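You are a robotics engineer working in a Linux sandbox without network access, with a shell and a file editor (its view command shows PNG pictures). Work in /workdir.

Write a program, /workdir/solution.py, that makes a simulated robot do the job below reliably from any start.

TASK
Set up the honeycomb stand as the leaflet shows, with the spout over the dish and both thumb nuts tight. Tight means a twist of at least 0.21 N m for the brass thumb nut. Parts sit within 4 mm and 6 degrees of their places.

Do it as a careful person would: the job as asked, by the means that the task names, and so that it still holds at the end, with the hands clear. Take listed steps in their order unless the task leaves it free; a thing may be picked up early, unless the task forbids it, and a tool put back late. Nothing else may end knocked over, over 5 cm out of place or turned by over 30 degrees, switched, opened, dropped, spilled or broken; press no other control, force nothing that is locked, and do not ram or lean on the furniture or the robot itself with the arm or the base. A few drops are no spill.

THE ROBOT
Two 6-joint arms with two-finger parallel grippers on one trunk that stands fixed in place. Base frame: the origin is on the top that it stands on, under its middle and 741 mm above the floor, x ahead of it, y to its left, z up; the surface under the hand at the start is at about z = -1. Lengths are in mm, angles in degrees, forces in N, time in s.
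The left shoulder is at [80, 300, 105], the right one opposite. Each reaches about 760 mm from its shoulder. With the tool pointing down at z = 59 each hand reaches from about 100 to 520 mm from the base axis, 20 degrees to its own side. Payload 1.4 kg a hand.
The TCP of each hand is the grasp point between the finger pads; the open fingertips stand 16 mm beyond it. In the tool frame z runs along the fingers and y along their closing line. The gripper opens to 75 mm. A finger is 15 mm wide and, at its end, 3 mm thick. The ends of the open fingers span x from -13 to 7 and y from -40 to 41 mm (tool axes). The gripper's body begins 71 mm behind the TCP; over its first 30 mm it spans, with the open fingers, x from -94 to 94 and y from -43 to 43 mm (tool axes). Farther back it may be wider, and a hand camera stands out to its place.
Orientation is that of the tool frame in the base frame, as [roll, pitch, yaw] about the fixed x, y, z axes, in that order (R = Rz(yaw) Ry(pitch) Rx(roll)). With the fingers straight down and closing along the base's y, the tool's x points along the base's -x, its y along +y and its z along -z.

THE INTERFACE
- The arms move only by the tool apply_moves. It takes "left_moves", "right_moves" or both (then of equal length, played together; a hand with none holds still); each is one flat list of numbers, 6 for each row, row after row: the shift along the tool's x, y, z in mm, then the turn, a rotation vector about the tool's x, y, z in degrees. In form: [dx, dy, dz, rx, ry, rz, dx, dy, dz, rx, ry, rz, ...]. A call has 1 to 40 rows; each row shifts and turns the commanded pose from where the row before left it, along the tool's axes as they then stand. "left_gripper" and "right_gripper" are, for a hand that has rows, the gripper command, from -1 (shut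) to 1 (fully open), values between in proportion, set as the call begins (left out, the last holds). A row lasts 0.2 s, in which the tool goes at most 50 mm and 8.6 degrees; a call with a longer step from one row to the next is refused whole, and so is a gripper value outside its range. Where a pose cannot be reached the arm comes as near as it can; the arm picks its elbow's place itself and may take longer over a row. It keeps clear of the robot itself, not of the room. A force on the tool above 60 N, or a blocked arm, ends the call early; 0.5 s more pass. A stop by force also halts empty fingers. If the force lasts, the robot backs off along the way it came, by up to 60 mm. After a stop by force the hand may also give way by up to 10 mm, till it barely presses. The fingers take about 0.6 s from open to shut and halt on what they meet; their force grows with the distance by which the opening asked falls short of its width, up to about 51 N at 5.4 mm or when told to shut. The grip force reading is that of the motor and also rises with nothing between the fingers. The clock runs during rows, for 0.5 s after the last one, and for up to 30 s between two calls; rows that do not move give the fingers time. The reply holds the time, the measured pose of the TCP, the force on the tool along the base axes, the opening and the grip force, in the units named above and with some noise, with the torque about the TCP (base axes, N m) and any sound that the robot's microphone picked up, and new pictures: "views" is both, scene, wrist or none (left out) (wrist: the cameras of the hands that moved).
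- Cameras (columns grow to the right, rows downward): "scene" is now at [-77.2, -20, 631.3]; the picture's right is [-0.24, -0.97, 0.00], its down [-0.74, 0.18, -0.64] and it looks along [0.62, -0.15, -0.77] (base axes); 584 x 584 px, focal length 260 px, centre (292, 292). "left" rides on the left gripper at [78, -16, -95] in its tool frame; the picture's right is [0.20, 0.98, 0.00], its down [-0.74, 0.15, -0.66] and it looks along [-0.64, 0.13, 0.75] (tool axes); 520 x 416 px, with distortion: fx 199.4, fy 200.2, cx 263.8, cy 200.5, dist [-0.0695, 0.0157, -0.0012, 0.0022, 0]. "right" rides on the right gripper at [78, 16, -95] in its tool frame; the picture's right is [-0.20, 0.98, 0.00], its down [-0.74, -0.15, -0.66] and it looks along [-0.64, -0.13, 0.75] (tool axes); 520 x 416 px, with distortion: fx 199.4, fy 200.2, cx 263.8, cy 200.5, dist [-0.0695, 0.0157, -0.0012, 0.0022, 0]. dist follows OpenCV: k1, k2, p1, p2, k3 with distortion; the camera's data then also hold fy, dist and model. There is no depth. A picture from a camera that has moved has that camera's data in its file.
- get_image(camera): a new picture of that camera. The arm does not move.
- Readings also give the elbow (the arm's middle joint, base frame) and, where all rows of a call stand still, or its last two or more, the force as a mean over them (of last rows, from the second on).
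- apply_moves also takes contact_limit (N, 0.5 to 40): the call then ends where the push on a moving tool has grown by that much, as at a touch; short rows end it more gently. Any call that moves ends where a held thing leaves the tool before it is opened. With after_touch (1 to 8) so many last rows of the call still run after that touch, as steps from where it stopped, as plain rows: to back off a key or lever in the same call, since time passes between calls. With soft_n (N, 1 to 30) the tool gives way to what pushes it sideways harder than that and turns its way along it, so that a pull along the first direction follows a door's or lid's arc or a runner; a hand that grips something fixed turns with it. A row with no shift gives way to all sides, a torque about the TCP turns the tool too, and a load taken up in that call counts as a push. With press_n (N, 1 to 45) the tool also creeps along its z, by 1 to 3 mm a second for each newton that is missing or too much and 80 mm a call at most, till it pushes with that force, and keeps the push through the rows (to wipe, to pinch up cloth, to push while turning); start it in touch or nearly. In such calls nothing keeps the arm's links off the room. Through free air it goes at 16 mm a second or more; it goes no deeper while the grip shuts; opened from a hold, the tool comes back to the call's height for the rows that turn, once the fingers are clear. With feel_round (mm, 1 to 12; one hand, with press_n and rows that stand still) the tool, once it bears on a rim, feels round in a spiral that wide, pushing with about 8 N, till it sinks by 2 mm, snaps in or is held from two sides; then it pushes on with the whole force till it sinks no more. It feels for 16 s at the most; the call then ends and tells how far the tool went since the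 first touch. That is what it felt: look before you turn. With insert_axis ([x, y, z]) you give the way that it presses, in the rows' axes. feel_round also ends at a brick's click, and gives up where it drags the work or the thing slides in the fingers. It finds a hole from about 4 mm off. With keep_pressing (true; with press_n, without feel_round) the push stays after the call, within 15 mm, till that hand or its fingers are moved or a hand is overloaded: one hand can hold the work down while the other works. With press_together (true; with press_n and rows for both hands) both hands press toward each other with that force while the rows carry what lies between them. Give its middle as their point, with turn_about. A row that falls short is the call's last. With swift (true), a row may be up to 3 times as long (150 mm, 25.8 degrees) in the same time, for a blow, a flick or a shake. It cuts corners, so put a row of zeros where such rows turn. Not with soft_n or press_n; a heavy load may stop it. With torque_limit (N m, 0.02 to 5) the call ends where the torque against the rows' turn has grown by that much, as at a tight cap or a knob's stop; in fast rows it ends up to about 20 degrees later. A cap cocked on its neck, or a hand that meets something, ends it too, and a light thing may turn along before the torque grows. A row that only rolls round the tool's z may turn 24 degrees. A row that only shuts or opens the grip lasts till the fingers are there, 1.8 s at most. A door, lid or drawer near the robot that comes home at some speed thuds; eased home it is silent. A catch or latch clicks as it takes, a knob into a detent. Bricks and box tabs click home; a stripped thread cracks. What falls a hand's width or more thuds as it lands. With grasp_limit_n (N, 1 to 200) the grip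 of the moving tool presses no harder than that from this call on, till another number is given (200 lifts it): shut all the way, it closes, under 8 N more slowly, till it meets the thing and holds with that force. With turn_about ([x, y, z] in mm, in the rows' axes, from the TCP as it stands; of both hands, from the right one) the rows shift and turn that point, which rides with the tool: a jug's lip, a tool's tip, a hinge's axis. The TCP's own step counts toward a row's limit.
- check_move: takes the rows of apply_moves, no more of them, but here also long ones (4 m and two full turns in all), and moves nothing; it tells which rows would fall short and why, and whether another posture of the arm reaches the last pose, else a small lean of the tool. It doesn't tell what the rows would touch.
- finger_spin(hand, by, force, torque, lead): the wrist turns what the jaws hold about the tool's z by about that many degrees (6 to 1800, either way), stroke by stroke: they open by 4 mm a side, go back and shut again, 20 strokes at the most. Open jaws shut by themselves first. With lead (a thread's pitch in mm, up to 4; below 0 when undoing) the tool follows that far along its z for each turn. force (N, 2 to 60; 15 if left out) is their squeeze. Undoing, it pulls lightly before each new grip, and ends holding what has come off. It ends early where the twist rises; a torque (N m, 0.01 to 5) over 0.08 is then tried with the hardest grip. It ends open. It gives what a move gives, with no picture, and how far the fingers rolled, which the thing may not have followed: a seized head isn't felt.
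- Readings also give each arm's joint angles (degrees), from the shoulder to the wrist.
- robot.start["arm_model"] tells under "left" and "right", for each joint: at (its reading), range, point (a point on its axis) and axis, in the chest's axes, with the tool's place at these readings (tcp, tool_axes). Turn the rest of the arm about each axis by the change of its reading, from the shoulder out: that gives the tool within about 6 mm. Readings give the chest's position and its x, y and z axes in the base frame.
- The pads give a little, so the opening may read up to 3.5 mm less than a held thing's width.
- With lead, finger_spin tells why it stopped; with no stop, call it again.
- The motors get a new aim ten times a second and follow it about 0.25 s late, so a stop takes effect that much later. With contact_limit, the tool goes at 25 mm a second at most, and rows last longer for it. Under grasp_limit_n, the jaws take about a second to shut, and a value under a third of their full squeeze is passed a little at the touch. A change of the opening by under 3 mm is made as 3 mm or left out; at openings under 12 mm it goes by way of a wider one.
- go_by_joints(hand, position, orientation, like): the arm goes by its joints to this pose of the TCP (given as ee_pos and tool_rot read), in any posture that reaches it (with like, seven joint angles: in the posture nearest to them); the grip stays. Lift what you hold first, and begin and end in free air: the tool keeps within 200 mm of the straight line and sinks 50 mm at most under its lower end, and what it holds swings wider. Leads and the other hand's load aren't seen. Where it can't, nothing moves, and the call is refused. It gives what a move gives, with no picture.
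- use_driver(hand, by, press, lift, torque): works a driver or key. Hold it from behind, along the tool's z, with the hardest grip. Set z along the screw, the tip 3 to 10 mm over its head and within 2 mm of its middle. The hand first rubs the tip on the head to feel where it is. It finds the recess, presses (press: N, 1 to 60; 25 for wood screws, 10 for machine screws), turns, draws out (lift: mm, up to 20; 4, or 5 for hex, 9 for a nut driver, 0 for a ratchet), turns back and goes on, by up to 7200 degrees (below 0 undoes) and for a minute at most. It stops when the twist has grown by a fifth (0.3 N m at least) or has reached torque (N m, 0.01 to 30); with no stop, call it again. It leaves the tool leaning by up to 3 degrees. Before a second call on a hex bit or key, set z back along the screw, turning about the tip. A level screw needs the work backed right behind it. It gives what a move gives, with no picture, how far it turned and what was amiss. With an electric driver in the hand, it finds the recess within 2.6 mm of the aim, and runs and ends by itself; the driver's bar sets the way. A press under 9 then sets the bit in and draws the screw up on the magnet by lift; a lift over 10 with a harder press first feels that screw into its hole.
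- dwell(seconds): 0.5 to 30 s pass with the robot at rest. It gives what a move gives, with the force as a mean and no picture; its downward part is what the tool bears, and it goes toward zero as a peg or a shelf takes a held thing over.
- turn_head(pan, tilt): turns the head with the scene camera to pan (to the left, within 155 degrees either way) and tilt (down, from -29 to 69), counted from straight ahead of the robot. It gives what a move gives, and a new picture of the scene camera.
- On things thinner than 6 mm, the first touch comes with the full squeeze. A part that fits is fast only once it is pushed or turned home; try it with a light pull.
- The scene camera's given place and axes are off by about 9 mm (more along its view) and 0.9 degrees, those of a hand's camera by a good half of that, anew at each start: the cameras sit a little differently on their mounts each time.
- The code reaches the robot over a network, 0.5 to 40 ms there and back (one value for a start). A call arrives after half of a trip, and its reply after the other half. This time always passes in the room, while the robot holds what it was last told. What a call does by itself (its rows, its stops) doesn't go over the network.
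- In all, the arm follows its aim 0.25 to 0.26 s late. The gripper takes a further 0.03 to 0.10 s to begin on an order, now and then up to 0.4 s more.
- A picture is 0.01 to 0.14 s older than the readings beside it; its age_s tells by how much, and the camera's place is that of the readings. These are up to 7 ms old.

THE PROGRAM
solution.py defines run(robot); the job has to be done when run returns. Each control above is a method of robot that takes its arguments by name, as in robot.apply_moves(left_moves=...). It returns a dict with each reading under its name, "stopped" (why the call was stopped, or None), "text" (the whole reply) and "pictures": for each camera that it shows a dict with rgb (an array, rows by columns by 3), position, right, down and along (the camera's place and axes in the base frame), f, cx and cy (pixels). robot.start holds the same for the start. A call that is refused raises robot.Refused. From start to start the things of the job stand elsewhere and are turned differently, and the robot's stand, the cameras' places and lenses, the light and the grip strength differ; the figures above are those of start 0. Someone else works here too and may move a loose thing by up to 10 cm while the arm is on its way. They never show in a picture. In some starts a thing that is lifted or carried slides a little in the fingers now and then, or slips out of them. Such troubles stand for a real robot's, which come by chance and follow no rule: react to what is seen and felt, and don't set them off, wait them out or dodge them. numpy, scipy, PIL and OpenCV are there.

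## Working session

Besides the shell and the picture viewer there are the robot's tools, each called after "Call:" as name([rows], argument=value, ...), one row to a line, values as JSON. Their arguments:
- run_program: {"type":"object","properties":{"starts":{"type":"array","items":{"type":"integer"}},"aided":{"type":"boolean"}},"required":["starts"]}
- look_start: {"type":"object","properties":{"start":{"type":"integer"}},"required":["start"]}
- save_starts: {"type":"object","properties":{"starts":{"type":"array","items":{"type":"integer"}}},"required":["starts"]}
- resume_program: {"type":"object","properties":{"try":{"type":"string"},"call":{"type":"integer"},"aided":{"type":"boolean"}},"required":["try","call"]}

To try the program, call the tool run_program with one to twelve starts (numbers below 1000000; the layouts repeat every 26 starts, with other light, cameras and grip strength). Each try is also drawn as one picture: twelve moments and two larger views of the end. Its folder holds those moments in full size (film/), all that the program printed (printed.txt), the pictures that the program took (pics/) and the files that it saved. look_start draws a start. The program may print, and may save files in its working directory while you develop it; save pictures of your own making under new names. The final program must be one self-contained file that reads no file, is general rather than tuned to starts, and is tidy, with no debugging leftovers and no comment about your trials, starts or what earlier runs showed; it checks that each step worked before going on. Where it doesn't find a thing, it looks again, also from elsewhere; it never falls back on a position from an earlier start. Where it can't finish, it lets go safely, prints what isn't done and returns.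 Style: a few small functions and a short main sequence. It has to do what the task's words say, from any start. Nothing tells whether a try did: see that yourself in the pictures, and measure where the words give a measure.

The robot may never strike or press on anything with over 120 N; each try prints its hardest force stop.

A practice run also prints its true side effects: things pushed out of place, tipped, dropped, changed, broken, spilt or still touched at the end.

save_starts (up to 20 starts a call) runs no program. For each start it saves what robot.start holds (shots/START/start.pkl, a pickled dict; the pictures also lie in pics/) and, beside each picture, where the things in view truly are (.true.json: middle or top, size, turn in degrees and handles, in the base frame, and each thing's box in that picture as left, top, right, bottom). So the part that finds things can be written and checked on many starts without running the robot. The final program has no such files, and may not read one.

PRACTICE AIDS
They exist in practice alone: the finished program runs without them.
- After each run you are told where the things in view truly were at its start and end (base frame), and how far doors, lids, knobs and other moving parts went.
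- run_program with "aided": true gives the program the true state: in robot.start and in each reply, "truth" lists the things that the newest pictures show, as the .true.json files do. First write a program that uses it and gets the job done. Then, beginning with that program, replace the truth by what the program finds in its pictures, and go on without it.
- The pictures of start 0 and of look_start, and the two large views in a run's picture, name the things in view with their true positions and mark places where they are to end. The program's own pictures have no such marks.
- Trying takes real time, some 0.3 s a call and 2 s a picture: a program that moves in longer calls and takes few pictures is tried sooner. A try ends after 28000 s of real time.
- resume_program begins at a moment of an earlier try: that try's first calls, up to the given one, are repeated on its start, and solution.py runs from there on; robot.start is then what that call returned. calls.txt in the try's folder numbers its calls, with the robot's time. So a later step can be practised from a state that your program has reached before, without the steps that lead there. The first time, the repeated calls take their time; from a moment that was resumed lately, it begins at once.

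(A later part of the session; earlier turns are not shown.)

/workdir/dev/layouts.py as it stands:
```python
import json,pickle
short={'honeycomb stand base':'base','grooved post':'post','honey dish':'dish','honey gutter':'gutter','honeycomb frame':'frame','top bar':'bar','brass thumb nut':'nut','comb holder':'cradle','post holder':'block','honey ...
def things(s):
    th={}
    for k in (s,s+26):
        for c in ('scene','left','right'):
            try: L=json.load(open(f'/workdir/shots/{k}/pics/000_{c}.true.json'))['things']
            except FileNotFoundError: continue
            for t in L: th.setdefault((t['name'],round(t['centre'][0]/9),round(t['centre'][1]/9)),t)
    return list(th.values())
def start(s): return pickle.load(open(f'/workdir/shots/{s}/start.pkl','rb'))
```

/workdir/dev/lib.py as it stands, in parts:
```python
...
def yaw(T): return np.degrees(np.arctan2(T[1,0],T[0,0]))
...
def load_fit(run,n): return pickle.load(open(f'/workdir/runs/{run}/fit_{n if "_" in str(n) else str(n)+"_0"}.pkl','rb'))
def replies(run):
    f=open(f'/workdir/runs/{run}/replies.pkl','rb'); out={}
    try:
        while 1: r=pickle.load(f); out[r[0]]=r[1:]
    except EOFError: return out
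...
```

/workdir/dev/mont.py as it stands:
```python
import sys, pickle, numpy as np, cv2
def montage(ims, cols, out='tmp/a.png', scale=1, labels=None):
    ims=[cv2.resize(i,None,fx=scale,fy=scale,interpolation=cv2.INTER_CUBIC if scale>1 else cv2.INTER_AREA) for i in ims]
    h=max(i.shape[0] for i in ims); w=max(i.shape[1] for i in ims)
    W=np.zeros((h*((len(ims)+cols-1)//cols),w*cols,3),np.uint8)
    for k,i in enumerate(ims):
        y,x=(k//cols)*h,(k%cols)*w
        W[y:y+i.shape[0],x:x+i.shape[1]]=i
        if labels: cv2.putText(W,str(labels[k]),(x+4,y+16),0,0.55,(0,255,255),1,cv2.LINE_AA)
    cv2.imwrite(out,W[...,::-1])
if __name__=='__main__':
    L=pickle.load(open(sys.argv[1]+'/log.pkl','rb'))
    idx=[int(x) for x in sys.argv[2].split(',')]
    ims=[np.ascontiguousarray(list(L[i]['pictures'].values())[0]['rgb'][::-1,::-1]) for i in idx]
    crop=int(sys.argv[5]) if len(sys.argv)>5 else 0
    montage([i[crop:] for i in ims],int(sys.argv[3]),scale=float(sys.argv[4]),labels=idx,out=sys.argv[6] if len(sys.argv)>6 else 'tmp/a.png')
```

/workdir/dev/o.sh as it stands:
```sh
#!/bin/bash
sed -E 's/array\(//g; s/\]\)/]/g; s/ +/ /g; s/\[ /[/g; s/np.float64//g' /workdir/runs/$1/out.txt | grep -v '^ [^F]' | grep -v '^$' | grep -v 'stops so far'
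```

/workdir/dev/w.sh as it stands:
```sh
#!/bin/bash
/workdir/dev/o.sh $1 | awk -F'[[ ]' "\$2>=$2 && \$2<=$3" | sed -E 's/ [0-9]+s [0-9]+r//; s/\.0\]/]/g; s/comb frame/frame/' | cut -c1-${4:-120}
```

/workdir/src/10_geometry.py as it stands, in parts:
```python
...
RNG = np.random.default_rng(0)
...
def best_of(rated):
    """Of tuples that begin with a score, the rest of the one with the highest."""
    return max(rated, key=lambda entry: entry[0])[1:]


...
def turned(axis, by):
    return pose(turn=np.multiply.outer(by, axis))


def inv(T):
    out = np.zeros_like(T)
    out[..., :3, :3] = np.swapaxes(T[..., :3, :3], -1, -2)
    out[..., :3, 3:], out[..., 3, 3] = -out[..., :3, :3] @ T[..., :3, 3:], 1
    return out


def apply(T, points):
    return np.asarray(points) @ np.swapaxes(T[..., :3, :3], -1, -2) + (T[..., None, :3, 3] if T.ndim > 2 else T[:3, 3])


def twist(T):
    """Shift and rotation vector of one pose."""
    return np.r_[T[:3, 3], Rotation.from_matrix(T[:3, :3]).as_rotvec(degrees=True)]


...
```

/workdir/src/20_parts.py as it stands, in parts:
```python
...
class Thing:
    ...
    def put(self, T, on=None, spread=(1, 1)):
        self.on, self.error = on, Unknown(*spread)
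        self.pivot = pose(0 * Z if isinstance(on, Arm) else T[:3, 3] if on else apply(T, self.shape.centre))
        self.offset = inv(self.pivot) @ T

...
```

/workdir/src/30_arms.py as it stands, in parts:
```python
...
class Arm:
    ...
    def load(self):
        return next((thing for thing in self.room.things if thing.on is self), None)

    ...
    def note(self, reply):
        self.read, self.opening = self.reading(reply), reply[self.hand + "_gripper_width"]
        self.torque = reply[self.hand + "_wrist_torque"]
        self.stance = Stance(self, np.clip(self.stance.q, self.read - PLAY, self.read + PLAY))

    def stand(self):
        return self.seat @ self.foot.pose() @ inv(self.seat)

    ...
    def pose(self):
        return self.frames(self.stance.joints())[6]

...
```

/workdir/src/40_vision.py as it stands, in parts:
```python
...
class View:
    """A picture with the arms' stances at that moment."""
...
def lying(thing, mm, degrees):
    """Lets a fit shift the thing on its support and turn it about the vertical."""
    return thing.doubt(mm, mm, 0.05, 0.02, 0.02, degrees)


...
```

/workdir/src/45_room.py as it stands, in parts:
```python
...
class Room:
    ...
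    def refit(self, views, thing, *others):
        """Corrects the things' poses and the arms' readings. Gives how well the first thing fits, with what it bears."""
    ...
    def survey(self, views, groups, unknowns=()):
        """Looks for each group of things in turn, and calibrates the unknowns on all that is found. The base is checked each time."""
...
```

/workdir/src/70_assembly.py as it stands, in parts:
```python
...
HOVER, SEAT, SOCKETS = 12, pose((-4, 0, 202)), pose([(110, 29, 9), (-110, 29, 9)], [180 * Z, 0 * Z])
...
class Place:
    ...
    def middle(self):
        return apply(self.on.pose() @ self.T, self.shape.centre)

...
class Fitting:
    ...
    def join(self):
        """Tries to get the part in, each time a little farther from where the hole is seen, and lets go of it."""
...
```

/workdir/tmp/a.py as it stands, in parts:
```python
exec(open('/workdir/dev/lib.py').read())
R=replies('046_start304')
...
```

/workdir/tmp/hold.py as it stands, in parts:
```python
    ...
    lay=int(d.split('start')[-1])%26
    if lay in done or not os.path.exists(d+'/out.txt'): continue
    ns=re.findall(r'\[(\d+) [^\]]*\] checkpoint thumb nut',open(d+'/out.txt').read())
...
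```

```bash
cd /workdir && cat dev/lib.py | head -60; cat dev/mk.sh; ls runs/046_start304/*.pkl runs/044_start301/fit_6*.pkl; dev/w.sh 044_start301 595 640 150; dev/w.sh 044_start304 640 700 150
```

```text
import os; os.environ['OMP_NUM_THREADS']='1'; os.environ['OPENBLAS_NUM_THREADS']='1'
import glob,sys,pickle,time,types
sys.path.insert(0,'/workdir/dev')
for _f in sorted(glob.glob('/workdir/src/[0-9]*.py')): exec(compile(open(_f).read(),_f,'exec'))
from mont import montage
import layouts
np.set_printoptions(precision=2,suppress=True,linewidth=200)
NAMES={'honeycomb stand base':BASE,'grooved post':POST,'honey dish':DISH,'honey gutter':GUTTER,'honeycomb frame':FRAME,'top bar':BAR,'brass thumb nut':NUT,'comb holder':CRADLE,'post holder':BLOCK,'honeycomb stand leaflet':LEAFLET}
def true_things(L):
    out={}
    for t in L:
        if t['name'] in NAMES:
            sh=NAMES[t['name']]; T=pose(t['centre'][:2]+[6*(sh is FRAME)],Z*t['yaw'])@pose((0,49*(sh is LEAFLET),0))@sh.rests[int(t['tilt']==90)]
            if not any(o.shape is sh and norm((o.pose()-T)[:3,3])<5 for o in out): out[Thing(sh,T)]=1
    return list(out)
def load_survey(run):
    run='/workdir/runs/'+run
    if os.path.exists(run+'/survey.pkl'):
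        room,views=pickle.load(open(run+'/survey.pkl','rb')); s=int(run.split('start')[1])%26
        for v in views: del v.png
        return room,views,true_things([t for n,r in replies(run[14:]).items() if n<56 for t in r[2].get('truth',[])]+layouts.things(s))
    L=pickle.load(open(run+'/log.pkl','rb')); room=Room(types.SimpleNamespace(start=L[0])); views=[]
    for r in L:
        for a in room.arms: a.note(r)
        for c,p in r['pictures'].items():
            if r is not L[0] or c=='scene': views.append(View(p,room.arms,{a.hand:a for a in room.arms}.get(c),room.head))
    return room,views,true_things([t for r in L for t in r['truth']])
def yaw(T): return np.degrees(np.arctan2(T[1,0],T[0,0]))
def compare(things,truth):
    m=[min([o for o in truth if o.shape is t.shape] or [t],key=lambda o:norm(o.middle()-t.middle())) for t in things]
    cen=lambda L:np.array([t.middle()[:2]@(1,1j) for t in L]); a,b=cen(things),cen(m); ok=(abs(a-b)<25)&[t.shape not in(LEAFLET,PLATE) for t in things]
    r=((b[ok]-b[ok].mean())*np.conj(a[ok]-a[ok].mean())).sum(); sc=abs(r)/(abs(a[ok]-a[ok].mean())**2).sum(); r/=abs(r); e=(a-a[ok].mean())*r*sc+b[ok].mean()-b
    return sc,[(t,abs(d),(yaw(t.pose())+np.angle(r,1)-yaw(o.pose())+t.shape.period/2)%max(t.shape.period,1e-9)-t.shape.period/2) for t,o,d in zip(things,m,e)]
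def draw(view,things,scale=2,scenery=()):
    im=cv2.resize(view.rgb,None,fx=scale,fy=scale,interpolation=cv2.INTER_CUBIC); C=view.chain()[0]; B=view.blockers({*things,*scenery})
    for t in things:
        for u in outline(view,C,t.chain(view)[0],t.shape,B)[1]: cv2.circle(im,tuple(np.rint(((u+.5)*scale-.5)*16).astype(int).tolist()),14,(255,0,255) if isinstance(t.on,Arm) else (0,255,0),-1,cv2.LINE_AA,4)
    return im
def crop(view,things,at,size=110,scale=4,scenery=()):
    u,ok=view.project(apply(inv(view.chain()[0]),np.array([at],float))); im=draw(view,things,scale,scenery)
    return cv2.getRectSubPix(im,(size*scale,size*scale),tuple(np.clip(u[0],0,600)*scale))
exec(open('/workdir/dev/harness.py').read())
def load_fit(run,n): return pickle.load(open(f'/workdir/runs/{run}/fit_{n if "_" in str(n) else str(n)+"_0"}.pkl','rb'))
def replies(run):
    f=open(f'/workdir/runs/{run}/replies.pkl','rb'); out={}
    try:
        while 1: r=pickle.load(f); out[r[0]]=r[1:]
    except EOFError: return out
def show(run,ns,out='tmp/v.png',scale=1.3,cols=3,all_things=False,zoom=None):
    ims=[]
    for n in ns:
        room,views,things,tr,res=load_fit(run,n)
        for v in views:
            if zoom: im=crop(v,list(things),zoom[0](room,things),zoom[1],zoom[2],room.things)
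            else: im=draw(v,room.things if all_things else list(things),scale,room.things)
            cv2.putText(im,f'{n} {v.arm.hand if v.arm else "scene"}',(4,16),0,.6,(255,255,0),2); ims.append(im)
    sheet(ims,out,cols)
def sheet(ims,out='tmp/v.png',cols=3):
    h,w=max(i.shape[0] for i in ims),max(i.shape[1] for i in ims); cols=min(cols,len(ims)); M=np.zeros((h*-(-len(ims)//cols),w*cols,3),np.uint8)
    for k,i in enumerate(ims): M[k//cols*h:k//cols*h+i.shape[0],k%cols*w:k%cols*w+i.shape[1]]=i
#!/bin/bash
# dev/mk.sh exp.py : src + harness + experiment -> solution.py
cd /workdir; python3 - "$@" <<'P'
import glob,sys
files=sorted(glob.glob('src/[0-9]*.py'))+(['dev/harness.py']+sys.argv[1:] if sys.argv[1:] else [])
open('solution.py','w').write('\n\n'.join(open(f).read().strip()+'\n' for f in files))
P
python3 -m py_compile solution.py && wc -l solution.py
runs/044_start301/fit_605_0.pkl
runs/044_start301/fit_610_0.pkl
runs/044_start301/fit_617_0.pkl
runs/044_start301/fit_625_0.pkl
runs/044_start301/fit_625_1.pkl
runs/044_start301/fit_640_0.pkl
runs/044_start301/fit_66_0.pkl
runs/046_start304/ck_1029.pkl
runs/046_start304/ck_1088.pkl
runs/046_start304/ck_1147.pkl
runs/046_start304/ck_1253.pkl
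runs/046_start304/ck_1413.pkl
runs/046_start304/ck_1471.pkl
runs/046_start304/ck_1530.pkl
runs/046_start304/ck_1589.pkl
runs/046_start304/ck_478.pkl
runs/046_start304/ck_652.pkl
runs/046_start304/ck_673.pkl
runs/046_start304/ck_812.pkl
runs/046_start304/ck_923.pkl
runs/046_start304/fit_1034_0.pkl
runs/046_start304/fit_1093_0.pkl
runs/046_start304/fit_1152_0.pkl
runs/046_start304/fit_1258_0.pkl
runs/046_start304/fit_1417_0.pkl
runs/046_start304/fit_1476_0.pkl
runs/046_start304/fit_1535_0.pkl
runs/046_start304/fit_1594_0.pkl
runs/046_start304/fit_482_0.pkl
runs/046_start304/fit_489_0.pkl
runs/046_start304/fit_494_0.pkl
runs/046_start304/fit_494_1.pkl
runs/046_start304/fit_512_0.pkl
runs/046_start304/fit_645_0.pkl
runs/046_start304/fit_647_0.pkl
runs/046_start304/fit_649_0.pkl
runs/046_start304/fit_661_0.pkl
runs/046_start304/fit_682_0.pkl
runs/046_start304/fit_817_0.pkl
runs/046_start304/fit_928_0.pkl
runs/046_start304/replies.pkl
runs/046_start304/survey_1029.pkl
runs/046_start304/survey_1088.pkl
runs/046_start304/survey_1147.pkl
runs/046_start304/survey_1206.pkl
runs/046_start304/survey_1253.pkl
runs/046_start304/survey_1319.pkl
runs/046_start304/survey_1366.pkl
runs/046_start304/survey_1413.pkl
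runs/046_start304/survey_1471.pkl
runs/046_start304/survey_1530.pkl
runs/046_start304/survey_1589.pkl
runs/046_start304/survey_765.pkl
runs/046_start304/survey_812.pkl
runs/046_start304/survey_876.pkl
runs/046_start304/survey_923.pkl
runs/046_start304/survey_982.pkl
[602] CINCH 39 0.46
[603] PRINT thumb nut: tight at 0.46 N m
[605] insp 2 0.9 [-1.1 -0.3 0.0 -0.7 0.2 -0] [114.0 28.9 219]y5t0
[605] checkpoint thumb nut
[610] conf thumb nut 1 [1.4] [-1.9 0.7 -0] 0.2
[617] conf thumb nut 1 [1.4] [2.1 0.2 -2.3] 0.3
[617] took right 26.0 [-0.2 3.3 17.7]
[625] conf base 4 [1] [5.0 -4.8 0] 2.5
[625] conf thumb nut 4 [0.9] [-0.2 -0.0 0.2] 0.2
[628] settled [0.1 0.2 2.6] [114.0 28.9 219]y5t0 [-114.2 29.3 227]y149t0
[631] IN [0.9 0.3 0.8] [114.0 28.9 219]y5t0 [-113.5 28.5 225]y120t0 
[634] stroke left 50 125.0
[640] conf thumb nut 2 [0.6] [-0.2 -0.1 -0.1] 0.1
[647] CINCH 41 0.36
[648] PRINT thumb nut: tight at 0.36 N m
[650] insp 2 1.2 [-1.8 -0.7 -6.4 -2.2 0.1 0] [-112.7 28.8 219]y123t0 [113.9 29.3 219]y-58t0
[652] insp 3 0.9 [-0.0 -0.6 -0.2 -0.5 -1.0 0.1] [-112.7 28.8 219]y123t0 [113.9 29.3 219]y-58t0
[656] FINAL dish [-0.0 -40.4 44]y121t0 | post [-109.1 28.3 114]y0t0 [109.6 29.1 114]y-180t0 | tter [0.3 7.8 86]y0t0 | rame [-0.1 28.3 147]y0t0 | bar [
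```

```bash
cd /workdir && cat > tmp/fs.py <<'E'
exec(open('/workdir/dev/lib.py').read())
import re
runs=sorted(glob.glob('/workdir/runs/044_*'))+['/workdir/runs/045_start304','/workdir/runs/046_start304']
for run in runs[int(sys.argv[1])::2]:
    L=open(run+'/out.txt').read().split('\n'); run=run[14:]; after=False
    for l in L:
        if 'tight at' in l: after=True
        elif after and ' insp' in l:
            after=False; n=int(re.match(r'\[(\d+)',l)[1]); out=[]
            for mm,deg in ((3,1),(8,4)):
                room,views,things,tr,res=load_fit(run,n); base,*parts=room.stand()
                things[0].put(SEAT,things[0].on)
                b=[t for t in tr if 'stand base' in t['name']][0]
                e=lambda:np.r_[base.middle()[:2]-b['centre'][:2],(yaw(base.pose())-b['yaw']+180)%360-180].round(1)
                e0=e(); t0=time.time(); q=room.refit(views,lying(base,mm,deg),*parts); out.append(f'q{q:.2f} {e()} {time.time()-t0:.0f}s')
            print(run,n,e0,'|',' | '.join(out),flush=True)
E
(python tmp/fs.py 0 > tmp/fs0.txt 2>&1 & python tmp/fs.py 1 > tmp/fs1.txt 2>&1; wait); sort tmp/fs0.txt tmp/fs1.txt
```

```text
044_start294 459 [ 0.3 -4.3 -0.3] | q1.05 [-0.7 -3.5 -0.1] 0s | q1.07 [-1.4 -2.9  0. ] 0s
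044_start294 616 [ 1.3 -0.7 -0.1] | q1.19 [12.  -0.2  0.1] 0s | q1.27 [11.6  1.1  0.1] 0s
044_start296 525 [0.2 5.7 0.2] | q1.12 [1.2 5.4 0.3] 0s | q1.13 [1.5 5.  0.3] 0s
044_start296 691 [0.6 0.1 0.3] | q1.21 [ 0.6 -0.8  0.1] 0s | q0.49 [ -1.7  17.1 -10.6] 0s
044_start297 491 [0.4 4.9 0.6] | q1.34 [-0.2  4.4  0.6] 0s | q1.34 [0.9 4.5 0.5] 1s
044_start297 657 [1.4 6.6 0.5] | q1.25 [1.2 5.8 0.4] 0s | q1.25 [1.4 5.8 0.4] 0s
044_start298 496 [-2.7 -1.8  0.2] | q1.08 [-1.6 -0.9  0.3] 0s | q1.06 [-0.8 -0.8  0.5] 0s
044_start298 682 [-0.3 -1.1  0.2] | q1.30 [ 5.7 -2.1 -0.3] 0s | q0.45 [-10.8  75.2  17.5] 0s
044_start300 733 [ 3.7 -3.6 -0.7] | q1.13 [ 3.  -2.9 -0.6] 0s | q1.13 [ 1.9 -1.9 -0.4] 0s
044_start300 913 [ 4.5 -2.2 -0.9] | q1.27 [ 7.5  0.  -0.8] 0s | q0.81 [ 35.2 -13.2   1. ] 0s
044_start301 605 [-4.4  3.6  2.5] | q0.95 [ 3.8 -2.7 -1.3] 0s | q1.03 [ 6.7 -7.1 -4.3] 0s
044_start301 782 [-3.6 -1.9  2.9] | q0.97 [-0.8 -2.   2.4] 0s | q0.96 [-4.9 -1.   0.8] 0s
044_start304 478 [0.6 3.6 0.3] | q1.39 [5.6 4.  0.1] 0s | q1.13 [-11.1  12.7   1. ] 0s
044_start304 650 [22.5 32.1 18.6] | q0.65 [37.9 53.  18. ] 0s | q0.53 [36.7 74.  28.2] 0s
044_start307 554 [ 1.2  1.3 -0.3] | q0.55 [-23.5  19.6  -0.7] 0s | q1.10 [ 2.   0.4 -0.2] 0s
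044_start307 764 [-0.1  1.4 -0.3] | q1.19 [ 0.3  0.8 -0.3] 0s | q1.18 [-0.2  0.8 -0.4] 1s
044_start308 538 [2.6 0.7 1.3] | q1.27 [3.5 2.2 1.6] 0s | q0.67 [41.5 16.6 -1. ] 0s
044_start308 690 [0.5 0.3 0.7] | q1.18 [ 0.9 -0.1  0.6] 0s | q1.17 [ 0.  -0.2  0.7] 0s
044_start309 471 [ 2.4  2.2 -0.5] | q1.04 [ 1.9  1.4 -0.6] 0s | q1.04 [ 2.2  2.1 -0.6] 0s
044_start309 628 [ 0.6 -2.3 -0.4] | q1.06 [ 0.8 -1.8 -0.3] 0s | q1.06 [3.6 0.7 0.3] 1s
044_start310 611 [3.6 8.8 0.7] | q1.41 [4.7 8.6 0.9] 0s | q1.38 [4.6 8.7 1. ] 0s
044_start310 768 [ 2.6 10.   0.2] | q1.24 [ 2.6 10.7  0.3] 0s | q1.25 [ 2.3 10.2  0.2] 0s
044_start312 492 [ 1.5 -1.1 -0.3] | q1.12 [ 1.  -1.1 -0.3] 0s | q1.11 [ 2.  -0.9 -0.3] 0s
044_start312 700 [-0.8 -2.4  0.5] | q1.36 [ 3.8 -1.  -0.3] 0s | q1.38 [ 5.1 -0.  -0.2] 0s
045_start304 647 [21.2 26.  17.2] | q0.86 [18.3 29.9 14.8] 0s | q0.52 [66.3 30.1 28.9] 0s
046_start304 645 [31.4 29.2 21.1] | q0.35 [20.  -3.5 18.8] 1s | q1.15 [1.9 3.4 0.7] 1s
```

```bash
cd /workdir && sed -n '/^class View/,/^def /p' src/40_vision.py | head -60; ls runs/044_start304/pics | tail -4; cat runs/044_start304/pics/$(ls runs/044_start304/pics | grep scene.json | tail -1) | head -c 700; cat dev/harness.py | head -50
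```

```text
class View:
    """A picture with the arms' stances at that moment."""

    def __init__(self, picture, arms, arm=None, mount=None):
        self.arm, self.mount = arm, arm.mount if arm else mount
        self.stances, self.openings = {a: a.stance for a in arms}, {a: a.opening for a in arms}
        self.rgb = np.ascontiguousarray(picture["rgb"], np.uint8)
        self.image = np.int16(cv2.GaussianBlur(np.float32(self.rgb) @ OPPONENT.T, (0, 0), 0.6) / SHADE)
        self.focal = np.array([picture["f"], picture.get("fy", picture["f"])])
        self.centre, self.dist = np.array([picture["cx"], picture["cy"]]) - 0.5, np.array(picture.get("dist", np.zeros(5)))
        self.given, self.slack = pose(picture["position"]), Unknown(0.5, 0.1)
        self.given[:3, :3] = Rotation.from_matrix(np.c_[picture["right"], picture["down"], picture["along"]]).as_matrix()

    def chain(self):
        """The camera's pose, and how each unknown moves it."""
        if self.arm:
            tool, moves = self.arm.chain(self)
            C = tool @ MOUNT[self.arm.hand] @ self.mount.pose()
        else:
            C = self.given @ self.slack.pose() @ self.mount.pose()
            moves = {self.slack: screws(C)}
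        return C, {**moves, self.mount: screws(C)}

    def project(self, points):
        """Pixels of points in the camera's frame, and which of them lie in the picture."""
        k1, k2, p1, p2 = map(float, self.dist[:4])
        depth = np.maximum(points[..., 2], 1)
        x, y = points[..., 0] / depth, points[..., 1] / depth
        r2 = np.minimum(x * x + y * y, 9)
        scale = 1 + r2 * (k1 + k2 * r2) + 2 * (p1 * y + p2 * x)
        u = (x * scale + p2 * r2) * float(self.focal[0]) + float(self.centre[0])
        v = (y * scale + p1 * r2) * float(self.focal[1]) + float(self.centre[1])
        inside = (depth > 20) & (r2 < 3.5) & (u > 3) & (v > 3) & (u < self.rgb.shape[1] - 4) & (v < self.rgb.shape[0] - 4)
        return np.stack([u, v], -1), inside

    def rays(self, pixels):
        flat = cv2.undistortPoints(((pixels - self.centre) / self.focal)[:, None], np.eye(3), self.dist)[:, 0]
        return unit(np.c_[flat, np.ones(len(flat))])

    def blockers(self, things):
        """All that can hide something: solids and spheres."""
        spheres = [np.c_[a.spheres(s.joints(), self.openings[a])] for a, s in self.stances.items()]
        return [(t.chain(self)[0], t.shape) for t in things], np.vstack(spheres + [POLE])


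def free_length(eye, rays, placed, spheres):
711_left.json
711_left.png
715_scene.json
715_scene.png
{"position": [-79.0, 26.3, 631.2], "right": [0.3086, -0.9512, 0.0], "down": [-0.7293, -0.2366, -0.642], "along": [0.6107, 0.1981, -0.7667], "f": 265.3, "cx": 292.0, "cy": 292.0, "age_s": 0.044}# dev only: logging, checkpoints
import os,sys,pickle,types,time,traceback,builtins
np.set_printoptions(precision=2,suppress=True,linewidth=220)
_T0=time.time(); _m=types.ModuleType('sol'); sys.modules['sol']=_m
for _n,_c in list(globals().items()):
    if isinstance(_c,type) and _n in ('Room','Arm','Stance','Thing','Unknown','View','Shape','Station','Place'): _c.__module__='sol'; setattr(_m,_n,_c)
def _shape(n): return [s for s in globals().values() if isinstance(s,Shape) and s.name==n][0]
_shape.__module__='sol'; _m._shape=_shape
Shape.__reduce__=lambda s:(_shape,(s.name,))
Room.__getstate__=lambda s:{k:v for k,v in s.__dict__.items() if k!='robot'}
def _vget(s):
    if not hasattr(s,'png'): s.png=cv2.imencode('.png',s.rgb,[cv2.IMWRITE_PNG_COMPRESSION,1])[1]
    return {k:v for k,v in s.__dict__.items() if k not in('image','rgb')}
def _vset(s,d):
    s.__dict__.update(d); s.rgb=cv2.imdecode(s.png,1); s.image=np.int16(cv2.GaussianBlur(np.float32(s.rgb)@OPPONENT.T,(0,0),0.6)/SHADE)
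View.__getstate__,View.__setstate__=_vget,_vset
Unknown.mean=0
class Spy:
    def __init__(s,robot,n=0): s.r,s.n,s.start,s.Refused,s.last,s.truth=robot,n,robot.start,robot.Refused,robot.start,[]; globals()['SPY']=s
    def __getattr__(s,name):
        def f(**kw):
            r=getattr(s.r,name)(**kw); s.n+=1; s.last=r
            if 'truth' in r: s.truth=r['truth']
            with open('replies.pkl','ab') as o: pickle.dump((s.n,name,kw,{k:v for k,v in r.items() if k!='pictures'}),o)
            if r['stopped']: log('STOP',r['stopped'][:200])
            for l in r['text'].split('\n')[bool(r['stopped']):]:
                if not l.startswith(('time_s','left_','right_','chest','head pan','left joints allow','right joints allow','stops so far')): log('TEXT',l[:220])
            return r
        return f
def log(*a):
    with open('out.txt','a') as o: builtins.print(f"[{SPY.n} {SPY.last.get('time_s',0):.0f}s {time.time()-_T0:.0f}r]",*a,file=o)
def save(room,tag='',**extra):
    pickle.dump(dict(room=room,**extra),open(f'ck_{SPY.n}.pkl','wb')); log('checkpoint',tag)
def resume(robot,run,n):
    d=pickle.load(open(f'/workdir/runs/{run}/ck_{n}.pkl','rb')); d['room'].robot=Spy(robot,n); return d
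def spy_fits():
    old=Room.refit
    def refit(s,views,*things,**kw):
        k=0
        while os.path.exists(f'fit_{SPY.n}_{k}.pkl'): k+=1
        with open(f'fit_{SPY.n}_{k}.pkl','wb') as o:
            r=old(s,views,*things,**kw); pickle.dump((s,views,things,SPY.truth,r),o)
        return r
    Room.refit=refit
def truth(*names):
    b=[t for t in SPY.truth if 'stand base' in t['name']]
    B=inv(pose(b[0]['centre'][:2]+[b[0]['foot_top_z'][0]],b[0]['yaw']*Z)) if b else np.eye(4)
    return [(t['name'][-6:],apply(B,t['centre']).round(1).tolist(),round(t['foot_top_z'][0]+B[2,3]),(t['yaw']-(b[0]['yaw'] if b else 0)+180)%360-180,t['tilt']) for t in SPY.truth if any(t['name'].endswith(n) for n in names)]
```

```bash
cd /workdir && cp -r src bak/src_11 && cat > tmp/fs.py <<'E'
exec(open('/workdir/dev/lib.py').read())
import re,json
runs=sorted(glob.glob('/workdir/runs/044_*'))+['/workdir/runs/045_start304']
for d in runs[int(sys.argv[1])::2]:
    L=open(d+'/out.txt').read().split('\n'); run=d[14:]
    n=int(re.match(r'\[(\d+)',[l for l in L if ' insp' in l][-1])[1]); R=replies(run); last=R[max(R)][2]
    f=sorted(glob.glob(d+'/pics/*scene.json'),key=lambda s:int(s.split('/')[-1].split('_')[0]))[-1]
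    pic=json.load(open(f)); pic['rgb']=cv2.imread(f[:-4]+'png')[...,::-1]; out=[]
    for turn in (0,6,15,30):
        room,views,things,tr,res=load_fit(run,n); base,*parts=room.stand(); nut=things[0]; nut.put(SEAT,nut.on)
        for a in room.arms: a.note(last)
        views=[View(pic,room.arms,mount=room.head) for _ in range(2)]
        b=[t for t in last['truth'] if 'stand base' in t['name']][0]
        e=lambda:np.r_[base.middle()[:2]-b['centre'][:2],(yaw(base.pose())-b['yaw']+180)%360-180].round(1)
        e0=e(); P=pose(nut.middle()); T=pose(RNG.normal(0,turn/6,3)*(1,1,0))@P@turned(Z,turn)@inv(P)@base.pose(); base.put(T); P=pose(nut.middle())
        lying(base,2,4); base.pivot,base.offset=P,inv(P)@T
        q=room.refit(views,base,*parts); out.append(f'q{q:.2f} {e()}')
    print(run[4:],e0,'|',' | '.join(out),flush=True)
E
(python tmp/fs.py 0 > tmp/fs0.txt 2>&1 & python tmp/fs.py 1 > tmp/fs1.txt 2>&1; wait); sort tmp/fs0.txt tmp/fs1.txt
```

```text
start294 [ 1.3 -0.7 -0.1] | q0.92 [ 0.2 -1.5  0. ] | q0.92 [ 0.1 -1.1  0.1] | q0.95 [-1.3 -0.8  0.1] | q0.93 [ 0.5 -1.7  0. ]
start296 [0.6 0.1 0.3] | q1.00 [0.7 3.8 0.7] | q1.01 [-0.1  3.1  0.7] | q1.01 [0.4 3.1 0.7] | q1.01 [0.7 3.8 0.7]
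start297 [1.4 6.6 0.5] | q1.00 [0.2 6.2 0. ] | q1.00 [0.6 6.6 0.3] | q0.45 [25.8 12.9 13.6] | q0.13 [52.6 30.6 29.7]
start298 [-0.3 -1.1  0.2] | q1.24 [-0.9 -1.1  0.4] | q1.23 [-1.4  0.   0.5] | q1.23 [-1.3  0.2  0.5] | q1.24 [-1.9 -0.7  0.4]
start300 [ 4.5 -2.2 -0.9] | q1.10 [ 6.2 -1.8 -0.2] | q1.06 [ 6.4 -2.4 -0.2] | q1.08 [ 6.6 -1.2 -0.1] | q1.07 [ 6.8 -2.8 -0.3]
start301 [-1.4 -1.2 -0.3] | q1.20 [ 1.7 -3.1 -0.4] | q1.20 [ 1.6 -1.6 -0.3] | q1.18 [ 0.8 -1.5 -0.2] | q1.21 [ 1.6 -2.6 -0.3]
start304 [18.6 35.1 16.4] | q1.27 [2.8 3.3 0.6] | q1.28 [1.9 3.5 0.7] | q1.27 [2.3 3.5 0.6] | q0.16 [-11.2 152.   64.7]
start304 [21.2 26.  17.2] | q1.26 [2.4 1.8 0.8] | q1.26 [2.1 2.4 0.8] | q1.25 [2.2 1.9 0.8] | q1.25 [1.6 5.9 0.8]
start307 [-0.1  1.4 -0.3] | q0.76 [ 0.4  1.1 -0.3] | q0.75 [ 0.   0.9 -0.2] | q0.72 [-0.2  1.2 -0.2] | q0.66 [-2.9  3.6 -2. ]
start308 [0.5 0.3 0.7] | q1.17 [2.2 0.4 1.1] | q1.18 [3.5 0.9 1.3] | q1.18 [1.9 0.7 1. ] | q1.18 [ 1.4 -2.3  0.9]
start309 [ 0.6 -2.3 -0.4] | q0.75 [ 2.   0.1 -0.1] | q0.77 [ 3.  -0.2  0.2] | q0.09 [-6.9 25.3 13.6] | q0.11 [-8.2 26.1 13.5]
start310 [ 2.6 10.   0.2] | q1.25 [2.9 8.1 0.5] | q1.25 [3.9 8.  0.5] | q1.24 [2.6 8.3 0.5] | q1.24 [4.2 6.7 0.5]
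start312 [-0.8 -2.4  0.5] | q1.21 [ 4.3 -2.4 -0.1] | q1.21 [ 5.2 -2.8 -0.1] | q1.21 [ 4.3 -2.2 -0.1] | q1.19 [ 3.5 -2.5 -0. ]
```

```bash
cd /workdir && python - <<'E'
s=open('tmp/fs.py').read()
s=s.replace("range(2)]","range(1)]").replace("""        lying(base,2,4); base.pivot,base.offset=P,inv(P)@T
        q=room.refit(views,base,*parts);""","""        M=[]
        for T in P@turned(Z,np.arange(0,-45,-2))@inv(P)@base.pose():
            base.put(T); M.append((room.refit(views,lying(base,3,1),*parts),base.pose()))
        base.put(*best_of(M))
        q=room.refit(views,lying(base,3,1),*parts);""")
open('tmp/fs.py','w').write(s)
E
time (python tmp/fs.py 0 > tmp/fs0.txt 2>&1 & python tmp/fs.py 1 > tmp/fs1.txt 2>&1; wait); sort tmp/fs0.txt tmp/fs1.txt; grep -n -A3 'def best_of' src/*.py; grep -n -A22 '^class Unknown' src/*.py | cut -d- -f3-
```

```text
start294 [ 1.3 -0.7 -0.1] | q0.90 [-0.3 -1.7  0. ] | q0.91 [-0.3 -1.7  0. ] | q0.91 [-0.4 -1.6  0. ] | q0.89 [-0.1 -1.6  0. ]
start296 [0.6 0.1 0.3] | q0.97 [0.4 4.  0.7] | q0.98 [0.4 4.  0.7] | q0.98 [0.4 3.9 0.7] | q0.98 [0.5 3.9 0.7]
start297 [1.4 6.6 0.5] | q1.00 [0.4 5.9 0.3] | q1.00 [1.1 6.  0.7] | q0.60 [4.7 6.  3.2] | q1.00 [ 1.7 -3.5  6.1]
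start298 [-0.3 -1.1  0.2] | q1.20 [-0.9 -0.8  0.4] | q1.21 [-0.9 -0.9  0.5] | q1.20 [-1.1 -0.9  0.4] | q1.21 [-0.9 -1.1  0.4]
start300 [ 4.5 -2.2 -0.9] | q1.01 [ 5.2 -2.3 -0.3] | q1.01 [ 5.2 -2.2 -0.3] | q1.01 [ 5.1 -2.3 -0.3] | q1.01 [ 6.1 -1.9 -0.2]
start301 [-1.4 -1.2 -0.3] | q1.17 [ 1.6 -2.3 -0.3] | q1.17 [ 1.7 -2.3 -0.3] | q1.16 [ 1.7 -2.4 -0.3] | q1.18 [ 2.  -2.2 -0.3]
start304 [18.6 35.1 16.4] | q1.24 [3.1 3.1 0.6] | q1.23 [2.9 3.  0.6] | q1.24 [3.  2.9 0.6] | q1.24 [2.9 3.1 0.7]
start304 [21.2 26.  17.2] | q1.23 [3.3 2.7 0.8] | q1.23 [3.2 2.7 0.8] | q1.23 [3.  2.5 0.8] | q1.23 [3.2 2.7 0.8]
start307 [-0.1  1.4 -0.3] | q0.61 [ 0.6  1.4 -0.6] | q0.64 [ 0.8  1.2 -0.3] | q0.66 [ 0.7  1.  -0.3] | q1.00 [-8.2 58.3 28.9]
start308 [0.5 0.3 0.7] | q1.15 [3.5 0.6 1.2] | q1.15 [3.7 0.6 1.1] | q1.13 [3.8 0.4 1.1] | q1.13 [2.2 0.4 1.3]
start309 [ 0.6 -2.3 -0.4] | q0.68 [ 2.8  1.2 -0.3] | q0.69 [ 2.9  1.2 -0.3] | q0.70 [2.6 1.1 0.1] | q0.82 [-0.6 -0.5  0.4]
start310 [ 2.6 10.   0.2] | q1.18 [4.1 7.5 0.5] | q1.18 [4.1 7.4 0.5] | q1.19 [3.9 7.7 0.6] | q1.18 [3.9 7.7 0.5]
start312 [-0.8 -2.4  0.5] | q1.17 [ 5.4 -2.3 -0.1] | q1.18 [ 5.8 -2.4 -0.1] | q1.17 [ 5.8 -2.4 -0.1] | q1.17 [ 5.4 -2.3 -0.2]
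src/10_geometry.py:32:def best_of(rated):
src/10_geometry.py-33-    """Of tuples that begin with a score, the rest of the one with the highest."""
src/10_geometry.py-34-    return max(rated, key=lambda entry: entry[0])[1:]
src/10_geometry.py-35-
src/20_parts.py:124:class Unknown:
    """Six numbers that pictures can correct, and how far off they may be."""

    def __init__(self, *spread):
        self.value, self.mean, self.spread = np.zeros(6), np.zeros(6), np.repeat(spread, 6 // len(spread)).astype(float)

    def pose(self):
        return pose(self.value[:3], self.value[3:])


class Thing:
    """A part that lies in the room, or rides on an arm's tool or on another part."""

    def __init__(self, shape, T=NOWHERE):
        self.shape, self.weight, self.missing = shape, shape.weight, False
        self.put(T)

    def put(self, T, on=None, spread=(1, 1)):
        self.on, self.error = on, Unknown(*spread)
        self.pivot = pose(0 * Z if isinstance(on, Arm) else T[:3, 3] if on else apply(T, self.shape.centre))
        self.offset = inv(self.pivot) @ T

    def doubt(self, *spread):
real	0m35.018s
user	1m4.962s
sys	0m0.175s
```

```bash
cd /workdir && ls runs/*/survey_*.pkl | awk -F'survey_' '$2+0>250' | grep -v 046_ | tr '\n' ' '; cat > tmp/fs2.py <<'E'
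exec(open('/workdir/dev/lib.py').read())
F=[f for f in sorted(glob.glob('/workdir/runs/0[34]*/survey_*.pkl')) if int(f.split('survey_')[1][:-4])>250]
F=list({f.split('/')[3]:f for f in F}.values())
for f in F[int(sys.argv[1])::2]:
    out=[]
    for turn in (0,20):
        try: room,views,a=pickle.load(open(f,'rb'))
        except Exception as e: print(f,e); break
        base,*parts=room.stand(); T0=base.pose()
        if len(parts)<5: break
        P=pose(apply(T0,np.array([114.,29,0]))); base.put(P@turned(Z,turn)@inv(P)@T0); t0=time.process_time()
        room.survey(views[:25],[[base]]); out.append(f'{twist(inv(T0)@base.pose())[[0,1,2,5]].round(1)} miss{base.missing} {time.process_time()-t0:.0f}s')
    if out: print(f[14:],len(parts),*out,flush=True)
E
time (python tmp/fs2.py 0 > tmp/fs0.txt 2>&1 & python tmp/fs2.py 1 > tmp/fs1.txt 2>&1; wait); sort tmp/fs0.txt tmp/fs1.txt
```

```text
runs/021_start2/survey_271.pkl runs/021_start2/survey_341.pkl runs/021_start5/survey_283.pkl runs/021_start5/survey_336.pkl runs/021_start5/survey_389.pkl runs/021_start7/survey_328.pkl runs/021_start7/survey_381.pkl runs/021_start7/survey_434.pkl runs/021_start7/survey_487.pkl runs/023_start0/survey_360.pkl runs/023_start22/survey_519.pkl runs/023_start22/survey_578.pkl runs/023_start22/survey_665.pkl runs/023_start22/survey_721.pkl runs/023_start7/survey_557.pkl runs/024_start10/survey_649.pkl runs/024_start13/survey_544.pkl runs/024_start13/survey_693.pkl runs/024_start13/survey_893.pkl runs/024_start16/survey_305.pkl runs/024_start4/survey_393.pkl runs/024_start4/survey_537.pkl runs/024_start4/survey_655.pkl runs/024_start4/survey_757.pkl runs/024_start6/survey_386.pkl runs/025_start14/survey_420.pkl runs/025_start14/survey_724.pkl runs/025_start24/survey_612.pkl runs/025_start4/survey_925.pkl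 runs/025_start5/survey_481.pkl runs/025_start6/survey_357.pkl runs/027_start19/survey_538.pkl runs/027_start21/survey_1021.pkl runs/027_start21/survey_1077.pkl runs/027_start21/survey_1124.pkl runs/027_start21/survey_1171.pkl runs/027_start21/survey_260.pkl runs/027_start21/survey_627.pkl runs/027_start21/survey_674.pkl runs/027_start21/survey_721.pkl runs/027_start21/survey_777.pkl runs/027_start21/survey_824.pkl runs/027_start21/survey_871.pkl runs/027_start21/survey_927.pkl runs/027_start21/survey_974.pkl runs/027_start25/survey_1043.pkl runs/027_start25/survey_1090.pkl runs/027_start25/survey_1146.pkl runs/027_start25/survey_1193.pkl runs/027_start25/survey_1240.pkl runs/027_start25/survey_1296.pkl runs/027_start25/survey_1343.pkl runs/027_start25/survey_1390.pkl runs/027_start25/survey_1446.pkl runs/027_start25/survey_1493.pkl runs/027_start25/survey_1549.pkl runs/027_start25/survey_1596.pkl runs/027_start25/survey_1643.pkl runs/027_start25/survey_1699.pkl runs/027_start25/survey_1746.pkl runs/027_start25/survey_1802.pkl runs/027_start25/survey_1849.pkl runs/027_start25/survey_1896.pkl runs/027_start25/survey_1952.pkl runs/027_start25/survey_1999.pkl runs/027_start25/survey_487.pkl runs/027_start25/survey_534.pkl runs/027_start25/survey_581.pkl runs/027_start25/survey_846.pkl runs/027_start25/survey_893.pkl runs/027_start25/survey_940.pkl runs/027_start25/survey_996.pkl runs/027_start59/survey_383.pkl runs/028_start102/survey_267.pkl runs/028_start105/survey_436.pkl runs/028_start99/survey_425.pkl runs/029_start114/survey_308.pkl runs/029_start117/survey_1036.pkl runs/029_start117/survey_268.pkl runs/029_start117/survey_332.pkl runs/029_start117/survey_396.pkl runs/029_start117/survey_460.pkl runs/029_start117/survey_524.pkl runs/029_start117/survey_588.pkl runs/029_start117/survey_652.pkl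 runs/029_start117/survey_716.pkl runs/029_start117/survey_780.pkl runs/029_start117/survey_844.pkl runs/029_start117/survey_908.pkl runs/029_start117/survey_972.pkl runs/029_start119/survey_318.pkl runs/029_start119/survey_596.pkl runs/029_start121/survey_259.pkl runs/029_start122/survey_524.pkl runs/029_start125/survey_299.pkl runs/029_start125/survey_346.pkl runs/029_start125/survey_393.pkl runs/030_start123/survey_279.pkl runs/030_start123/survey_344.pkl runs/030_start124/survey_338.pkl runs/030_start124/survey_592.pkl runs/030_start127/survey_300.pkl runs/030_start127/survey_460.pkl runs/030_start136/survey_1004.pkl runs/030_start136/survey_1061.pkl runs/030_start136/survey_1118.pkl runs/030_start136/survey_516.pkl runs/030_start136/survey_719.pkl runs/030_start136/survey_776.pkl runs/030_start136/survey_833.pkl runs/030_start136/survey_890.pkl runs/030_start136/survey_947.pkl runs/030_start146/survey_363.pkl runs/030_start146/survey_448.pkl runs/033_start206/survey_348.pkl runs/033_start206/survey_458.pkl runs/033_start206/survey_521.pkl runs/033_start210/survey_426.pkl runs/033_start211/survey_442.pkl runs/033_start212/survey_320.pkl runs/033_start219/survey_335.pkl runs/034_start217/survey_524.pkl runs/037_start204/survey_295.pkl runs/037_start204/survey_397.pkl runs/037_start204/survey_533.pkl runs/037_start204/survey_665.pkl runs/037_start204/survey_746.pkl runs/037_start204/survey_827.pkl runs/037_start204/survey_906.pkl runs/037_start208/survey_1004.pkl runs/037_start208/survey_1051.pkl runs/037_start208/survey_1111.pkl runs/037_start208/survey_1158.pkl runs/037_start208/survey_1205.pkl runs/037_start208/survey_1262.pkl runs/037_start208/survey_1309.pkl runs/037_start208/survey_1356.pkl runs/037_start208/survey_1412.pkl runs/037_start208/survey_1459.pkl runs/037_start208/survey_1506.pkl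 runs/037_start208/survey_1562.pkl runs/037_start208/survey_1609.pkl runs/037_start208/survey_1656.pkl runs/037_start208/survey_1712.pkl runs/037_start208/survey_1759.pkl runs/037_start208/survey_1806.pkl runs/037_start208/survey_1863.pkl runs/037_start208/survey_1910.pkl runs/037_start208/survey_1957.pkl runs/037_start208/survey_2014.pkl runs/037_start208/survey_2061.pkl runs/037_start208/survey_2108.pkl runs/037_start208/survey_2168.pkl runs/037_start208/survey_2215.pkl runs/037_start208/survey_2262.pkl runs/037_start208/survey_353.pkl runs/037_start208/survey_400.pkl runs/037_start208/survey_447.pkl runs/037_start208/survey_504.pkl runs/037_start208/survey_551.pkl runs/037_start208/survey_598.pkl runs/037_start208/survey_655.pkl runs/037_start208/survey_702.pkl runs/037_start208/survey_749.pkl runs/037_start208/survey_806.pkl runs/037_start208/survey_853.pkl runs/037_start208/survey_900.pkl runs/037_start208/survey_957.pkl runs/037_start215/survey_375.pkl runs/037_start215/survey_602.pkl runs/037_start216/survey_370.pkl runs/037_start216/survey_595.pkl runs/037_start232/survey_444.pkl runs/040_start261/survey_285.pkl runs/040_start269/survey_409.pkl runs/040_start273/survey_393.pkl runs/044_start300/survey_433.pkl runs/044_start301/survey_401.pkl runs/044_start310/survey_264.pkl 030_start124/survey_592.pkl 7 [0.1 5.1 0.1 0.1] missFalse 6s [0.1 5.1 0.5 0.1] missFalse 6s
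030_start127/survey_460.pkl 6 [ 0.1 -0.7 -0.  -0. ] missFalse 6s [ 0.2 -0.7  0.5  0. ] missFalse 6s
030_start136/survey_947.pkl 7 [ 0.   0.1 -0.   0. ] missFalse 5s [ 0.2  0.2  0.4 -0. ] missFalse 6s
033_start206/survey_521.pkl 5 [ 0.1 -0.2  0.   0. ] missFalse 6s [ 0.2 -0.2  0.4  0. ] missFalse 6s
033_start210/survey_426.pkl 6 [ 2.3  4.8 -0.1 -0. ] missFalse 6s [2.3 4.9 0.4 0. ] missFalse 6s
033_start211/survey_442.pkl 6 [ 0.5  5.8 -0.   0.2] missFalse 6s [0.4 5.8 0.4 0.3] missFalse 6s
033_start219/survey_335.pkl 5 [-0.6 -3.4 -0.  -0. ] missFalse 7s [-0.6 -3.4  0.3 -0. ] missFalse 7s
037_start215/survey_602.pkl 7 [-1.3  2.4 -0.   0.2] missFalse 6s [-1.2  2.5  0.6  0.2] missFalse 6s
037_start216/survey_595.pkl 7 [ 1.3 -1.3  0.  -0.1] missFalse 6s [ 1.3 -1.3  0.7 -0.1] missFalse 6s
037_start232/survey_444.pkl 6 [-1.2  2.4 -0.   0.1] missFalse 6s [-1.1  2.4  0.7  0.2] missFalse 5s
040_start269/survey_409.pkl 6 [-1.7  4.3  0.   0.3] missFalse 6s [-1.7  4.3  0.4  0.3] missFalse 5s
040_start273/survey_393.pkl 6 [ 1.4 -2.1 -0.1  0.2] missFalse 6s [ 1.4 -2.1  0.3  0.2] missFalse 6s
044_start300/survey_433.pkl 6 [-0.9  0.1  0.  -0.1] missFalse 5s [-0.8  0.1  0.4 -0.1] missFalse 5s
044_start301/survey_401.pkl 6 [-2.2  1.3 -0.1  0.7] missFalse 6s [-2.3  1.4 -0.2  0.7] missFalse 6s
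046_start304/survey_982.pkl 7 [ 0.1  0.  -0.   0. ] missFalse 6s [0.  0.1 0.1 0. ] missFalse 6s
real	1m48.599s
user	2m58.358s
sys	0m3.657s
```

```bash
cd /workdir && cat tmp/hold.py; grep -n -E '^(BASE|BAR|NUT|POST) =' -A3 src/20_parts.py; cat > tmp/a.py <<'E'
exec(open('/workdir/dev/lib.py').read())
R=replies('046_start304')
for a,b in ((510,600),(606,640)): print(np.mean([R[n][2]['left_force']+R[n][2]['left_wrist_torque'] for n in range(a,b)],0).round(3))
E
python tmp/a.py
```

```text
exec(open('/workdir/dev/lib.py').read())
import glob,re
done=set()
for d in sorted(glob.glob('/workdir/runs/0[34]*_start*'),reverse=True):
    lay=int(d.split('start')[-1])%26
    if lay in done or not os.path.exists(d+'/out.txt'): continue
    ns=re.findall(r'\[(\d+) [^\]]*\] checkpoint thumb nut',open(d+'/out.txt').read())
    if not ns: continue
    done.add(lay); room=pickle.load(open(f'{d}/ck_{ns[0]}.pkl','rb'))['room']; o=[]
    for nut in room.all(NUT): nut.put(NOWHERE)
    for nut,post in zip(room.all(NUT),room.all(POST)):
        nut.put(SEAT@shifted(Z,6),post); arm,lean,first,last=longest_stroke(room,nut); t0=time.time()
        qs=[arm.solve(nut_grip(nut,lean,(first+last)/2)@shifted(Z,-20)),*arm.solve(nut_grip(nut,lean,np.linspace(first,last,10)))]
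        av=[arm.body(q,46) for q in qs]; h=arm.other; h.opening=46
        try: H=fingerholds(h,nut,av)
        except Exception as e: o.append(repr(e)[:60]); continue
        s=f'{arm.hand[0]}{lean} n{len(H)} '
        if len(H):
            arm.goal=qs[0]; arm.stance=Stance(arm,qs[0]-arm.offsets.value-sag(qs[0])); h.goal=h.berth
            try: w=len(route(h,h.solve(shifted(Z,LIFT)@H[0]),75))
            except NoWay: w='NOWAY'
            g=arm_gaps(*h.spheres(h.solve(shifted(Z,LIFT)@H[:1]),75),room.placed(),av).min()
            s+=f'lever {norm(H[0,:2,3]-nut.middle()[:2]):.0f} tilt {np.degrees(np.arccos(-H[0,2,2])):.0f} gap75 {g:.0f} route {w}'
        o.append(s+f' {time.time()-t0:.0f}s')
    print(lay,' | '.join(o),flush=True)
71:BASE = Shape("base", [box(-150, 150, -79, 79, 0, 28)] + drum(31, 28, 34, -42),
72-             prism(rectangle(150, 79), 0, 28) + loop(circle(31, y=-42), 34) + loop(circle(27, y=-42), 34)
73-             + loop(rectangle(11.4, 23.4, 110, 29), 28) + loop(rectangle(11.4, 23.4, -110, 29), 28), WARM)
74-DISH = Shape("dish", drum(29, 24, 34) + drum(26, 0, 24),
--
78:POST = Shape("post", [box(-11, 3, -23, 23, 0, 190), box(-11, 11, -23, 23, 0, 66), box(-6.1, -1.9, -2.1, 2.1, 190, 209)]
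79-             + [box(-11, 11, 13 * s, 23 * s, 0, 190) for s in BOTH],
80-             [edges((x, y, 2), (x, y, 190))[0] for x, y in rectangle(11, 23)] + loop(rectangle(11, 23), 2)
81-             + loop([(11, 15), (11, 23), (-11, 23), (-11, -23), (11, -23), (11, -15), (3, -15), (3, 15)], 190)
--
105:BAR = Shape("top bar", [box(-127, 127, -18, 18, 0, 12)],
106-            prism(rectangle(127, 18), 0, 12) + [e for s in BOTH for z in (0, 12) for e in loop(circle(3.8, 114 * s), z)],
107-            WARM, 180, [90 * X],
108-            [((x, 0, 8), Y, 36) for x in range(-90, 91, 30)] + [((x, 6 * s, 6), Z, 12) for x in (-60, 0, 60) for s in BOTH], 0.7)
109:NUT = Shape("thumb nut", drum(14, 5, 16) + drum(8, 0, 5),
110-            [e for r, z in ((14, 16), (2.6, 16), (14, 5), (8, 0), (2.6, 0)) for e in loop(circle(r), z)]
111-            + flanks(0, 5, 16, 14, 14) + flanks(0, 0, 5, 8, 8),
112-            WARM, 0, [90 * X, 180 * X], [((0, 0, 10.5), X, 28), ((0, 0, 8), Z, 16)], 0.6)
[-0.72  0.45  6.94  0.01 -0.01  0.01]
[-0.16  0.03  0.17 -0.05  0.01  0.  ]
```

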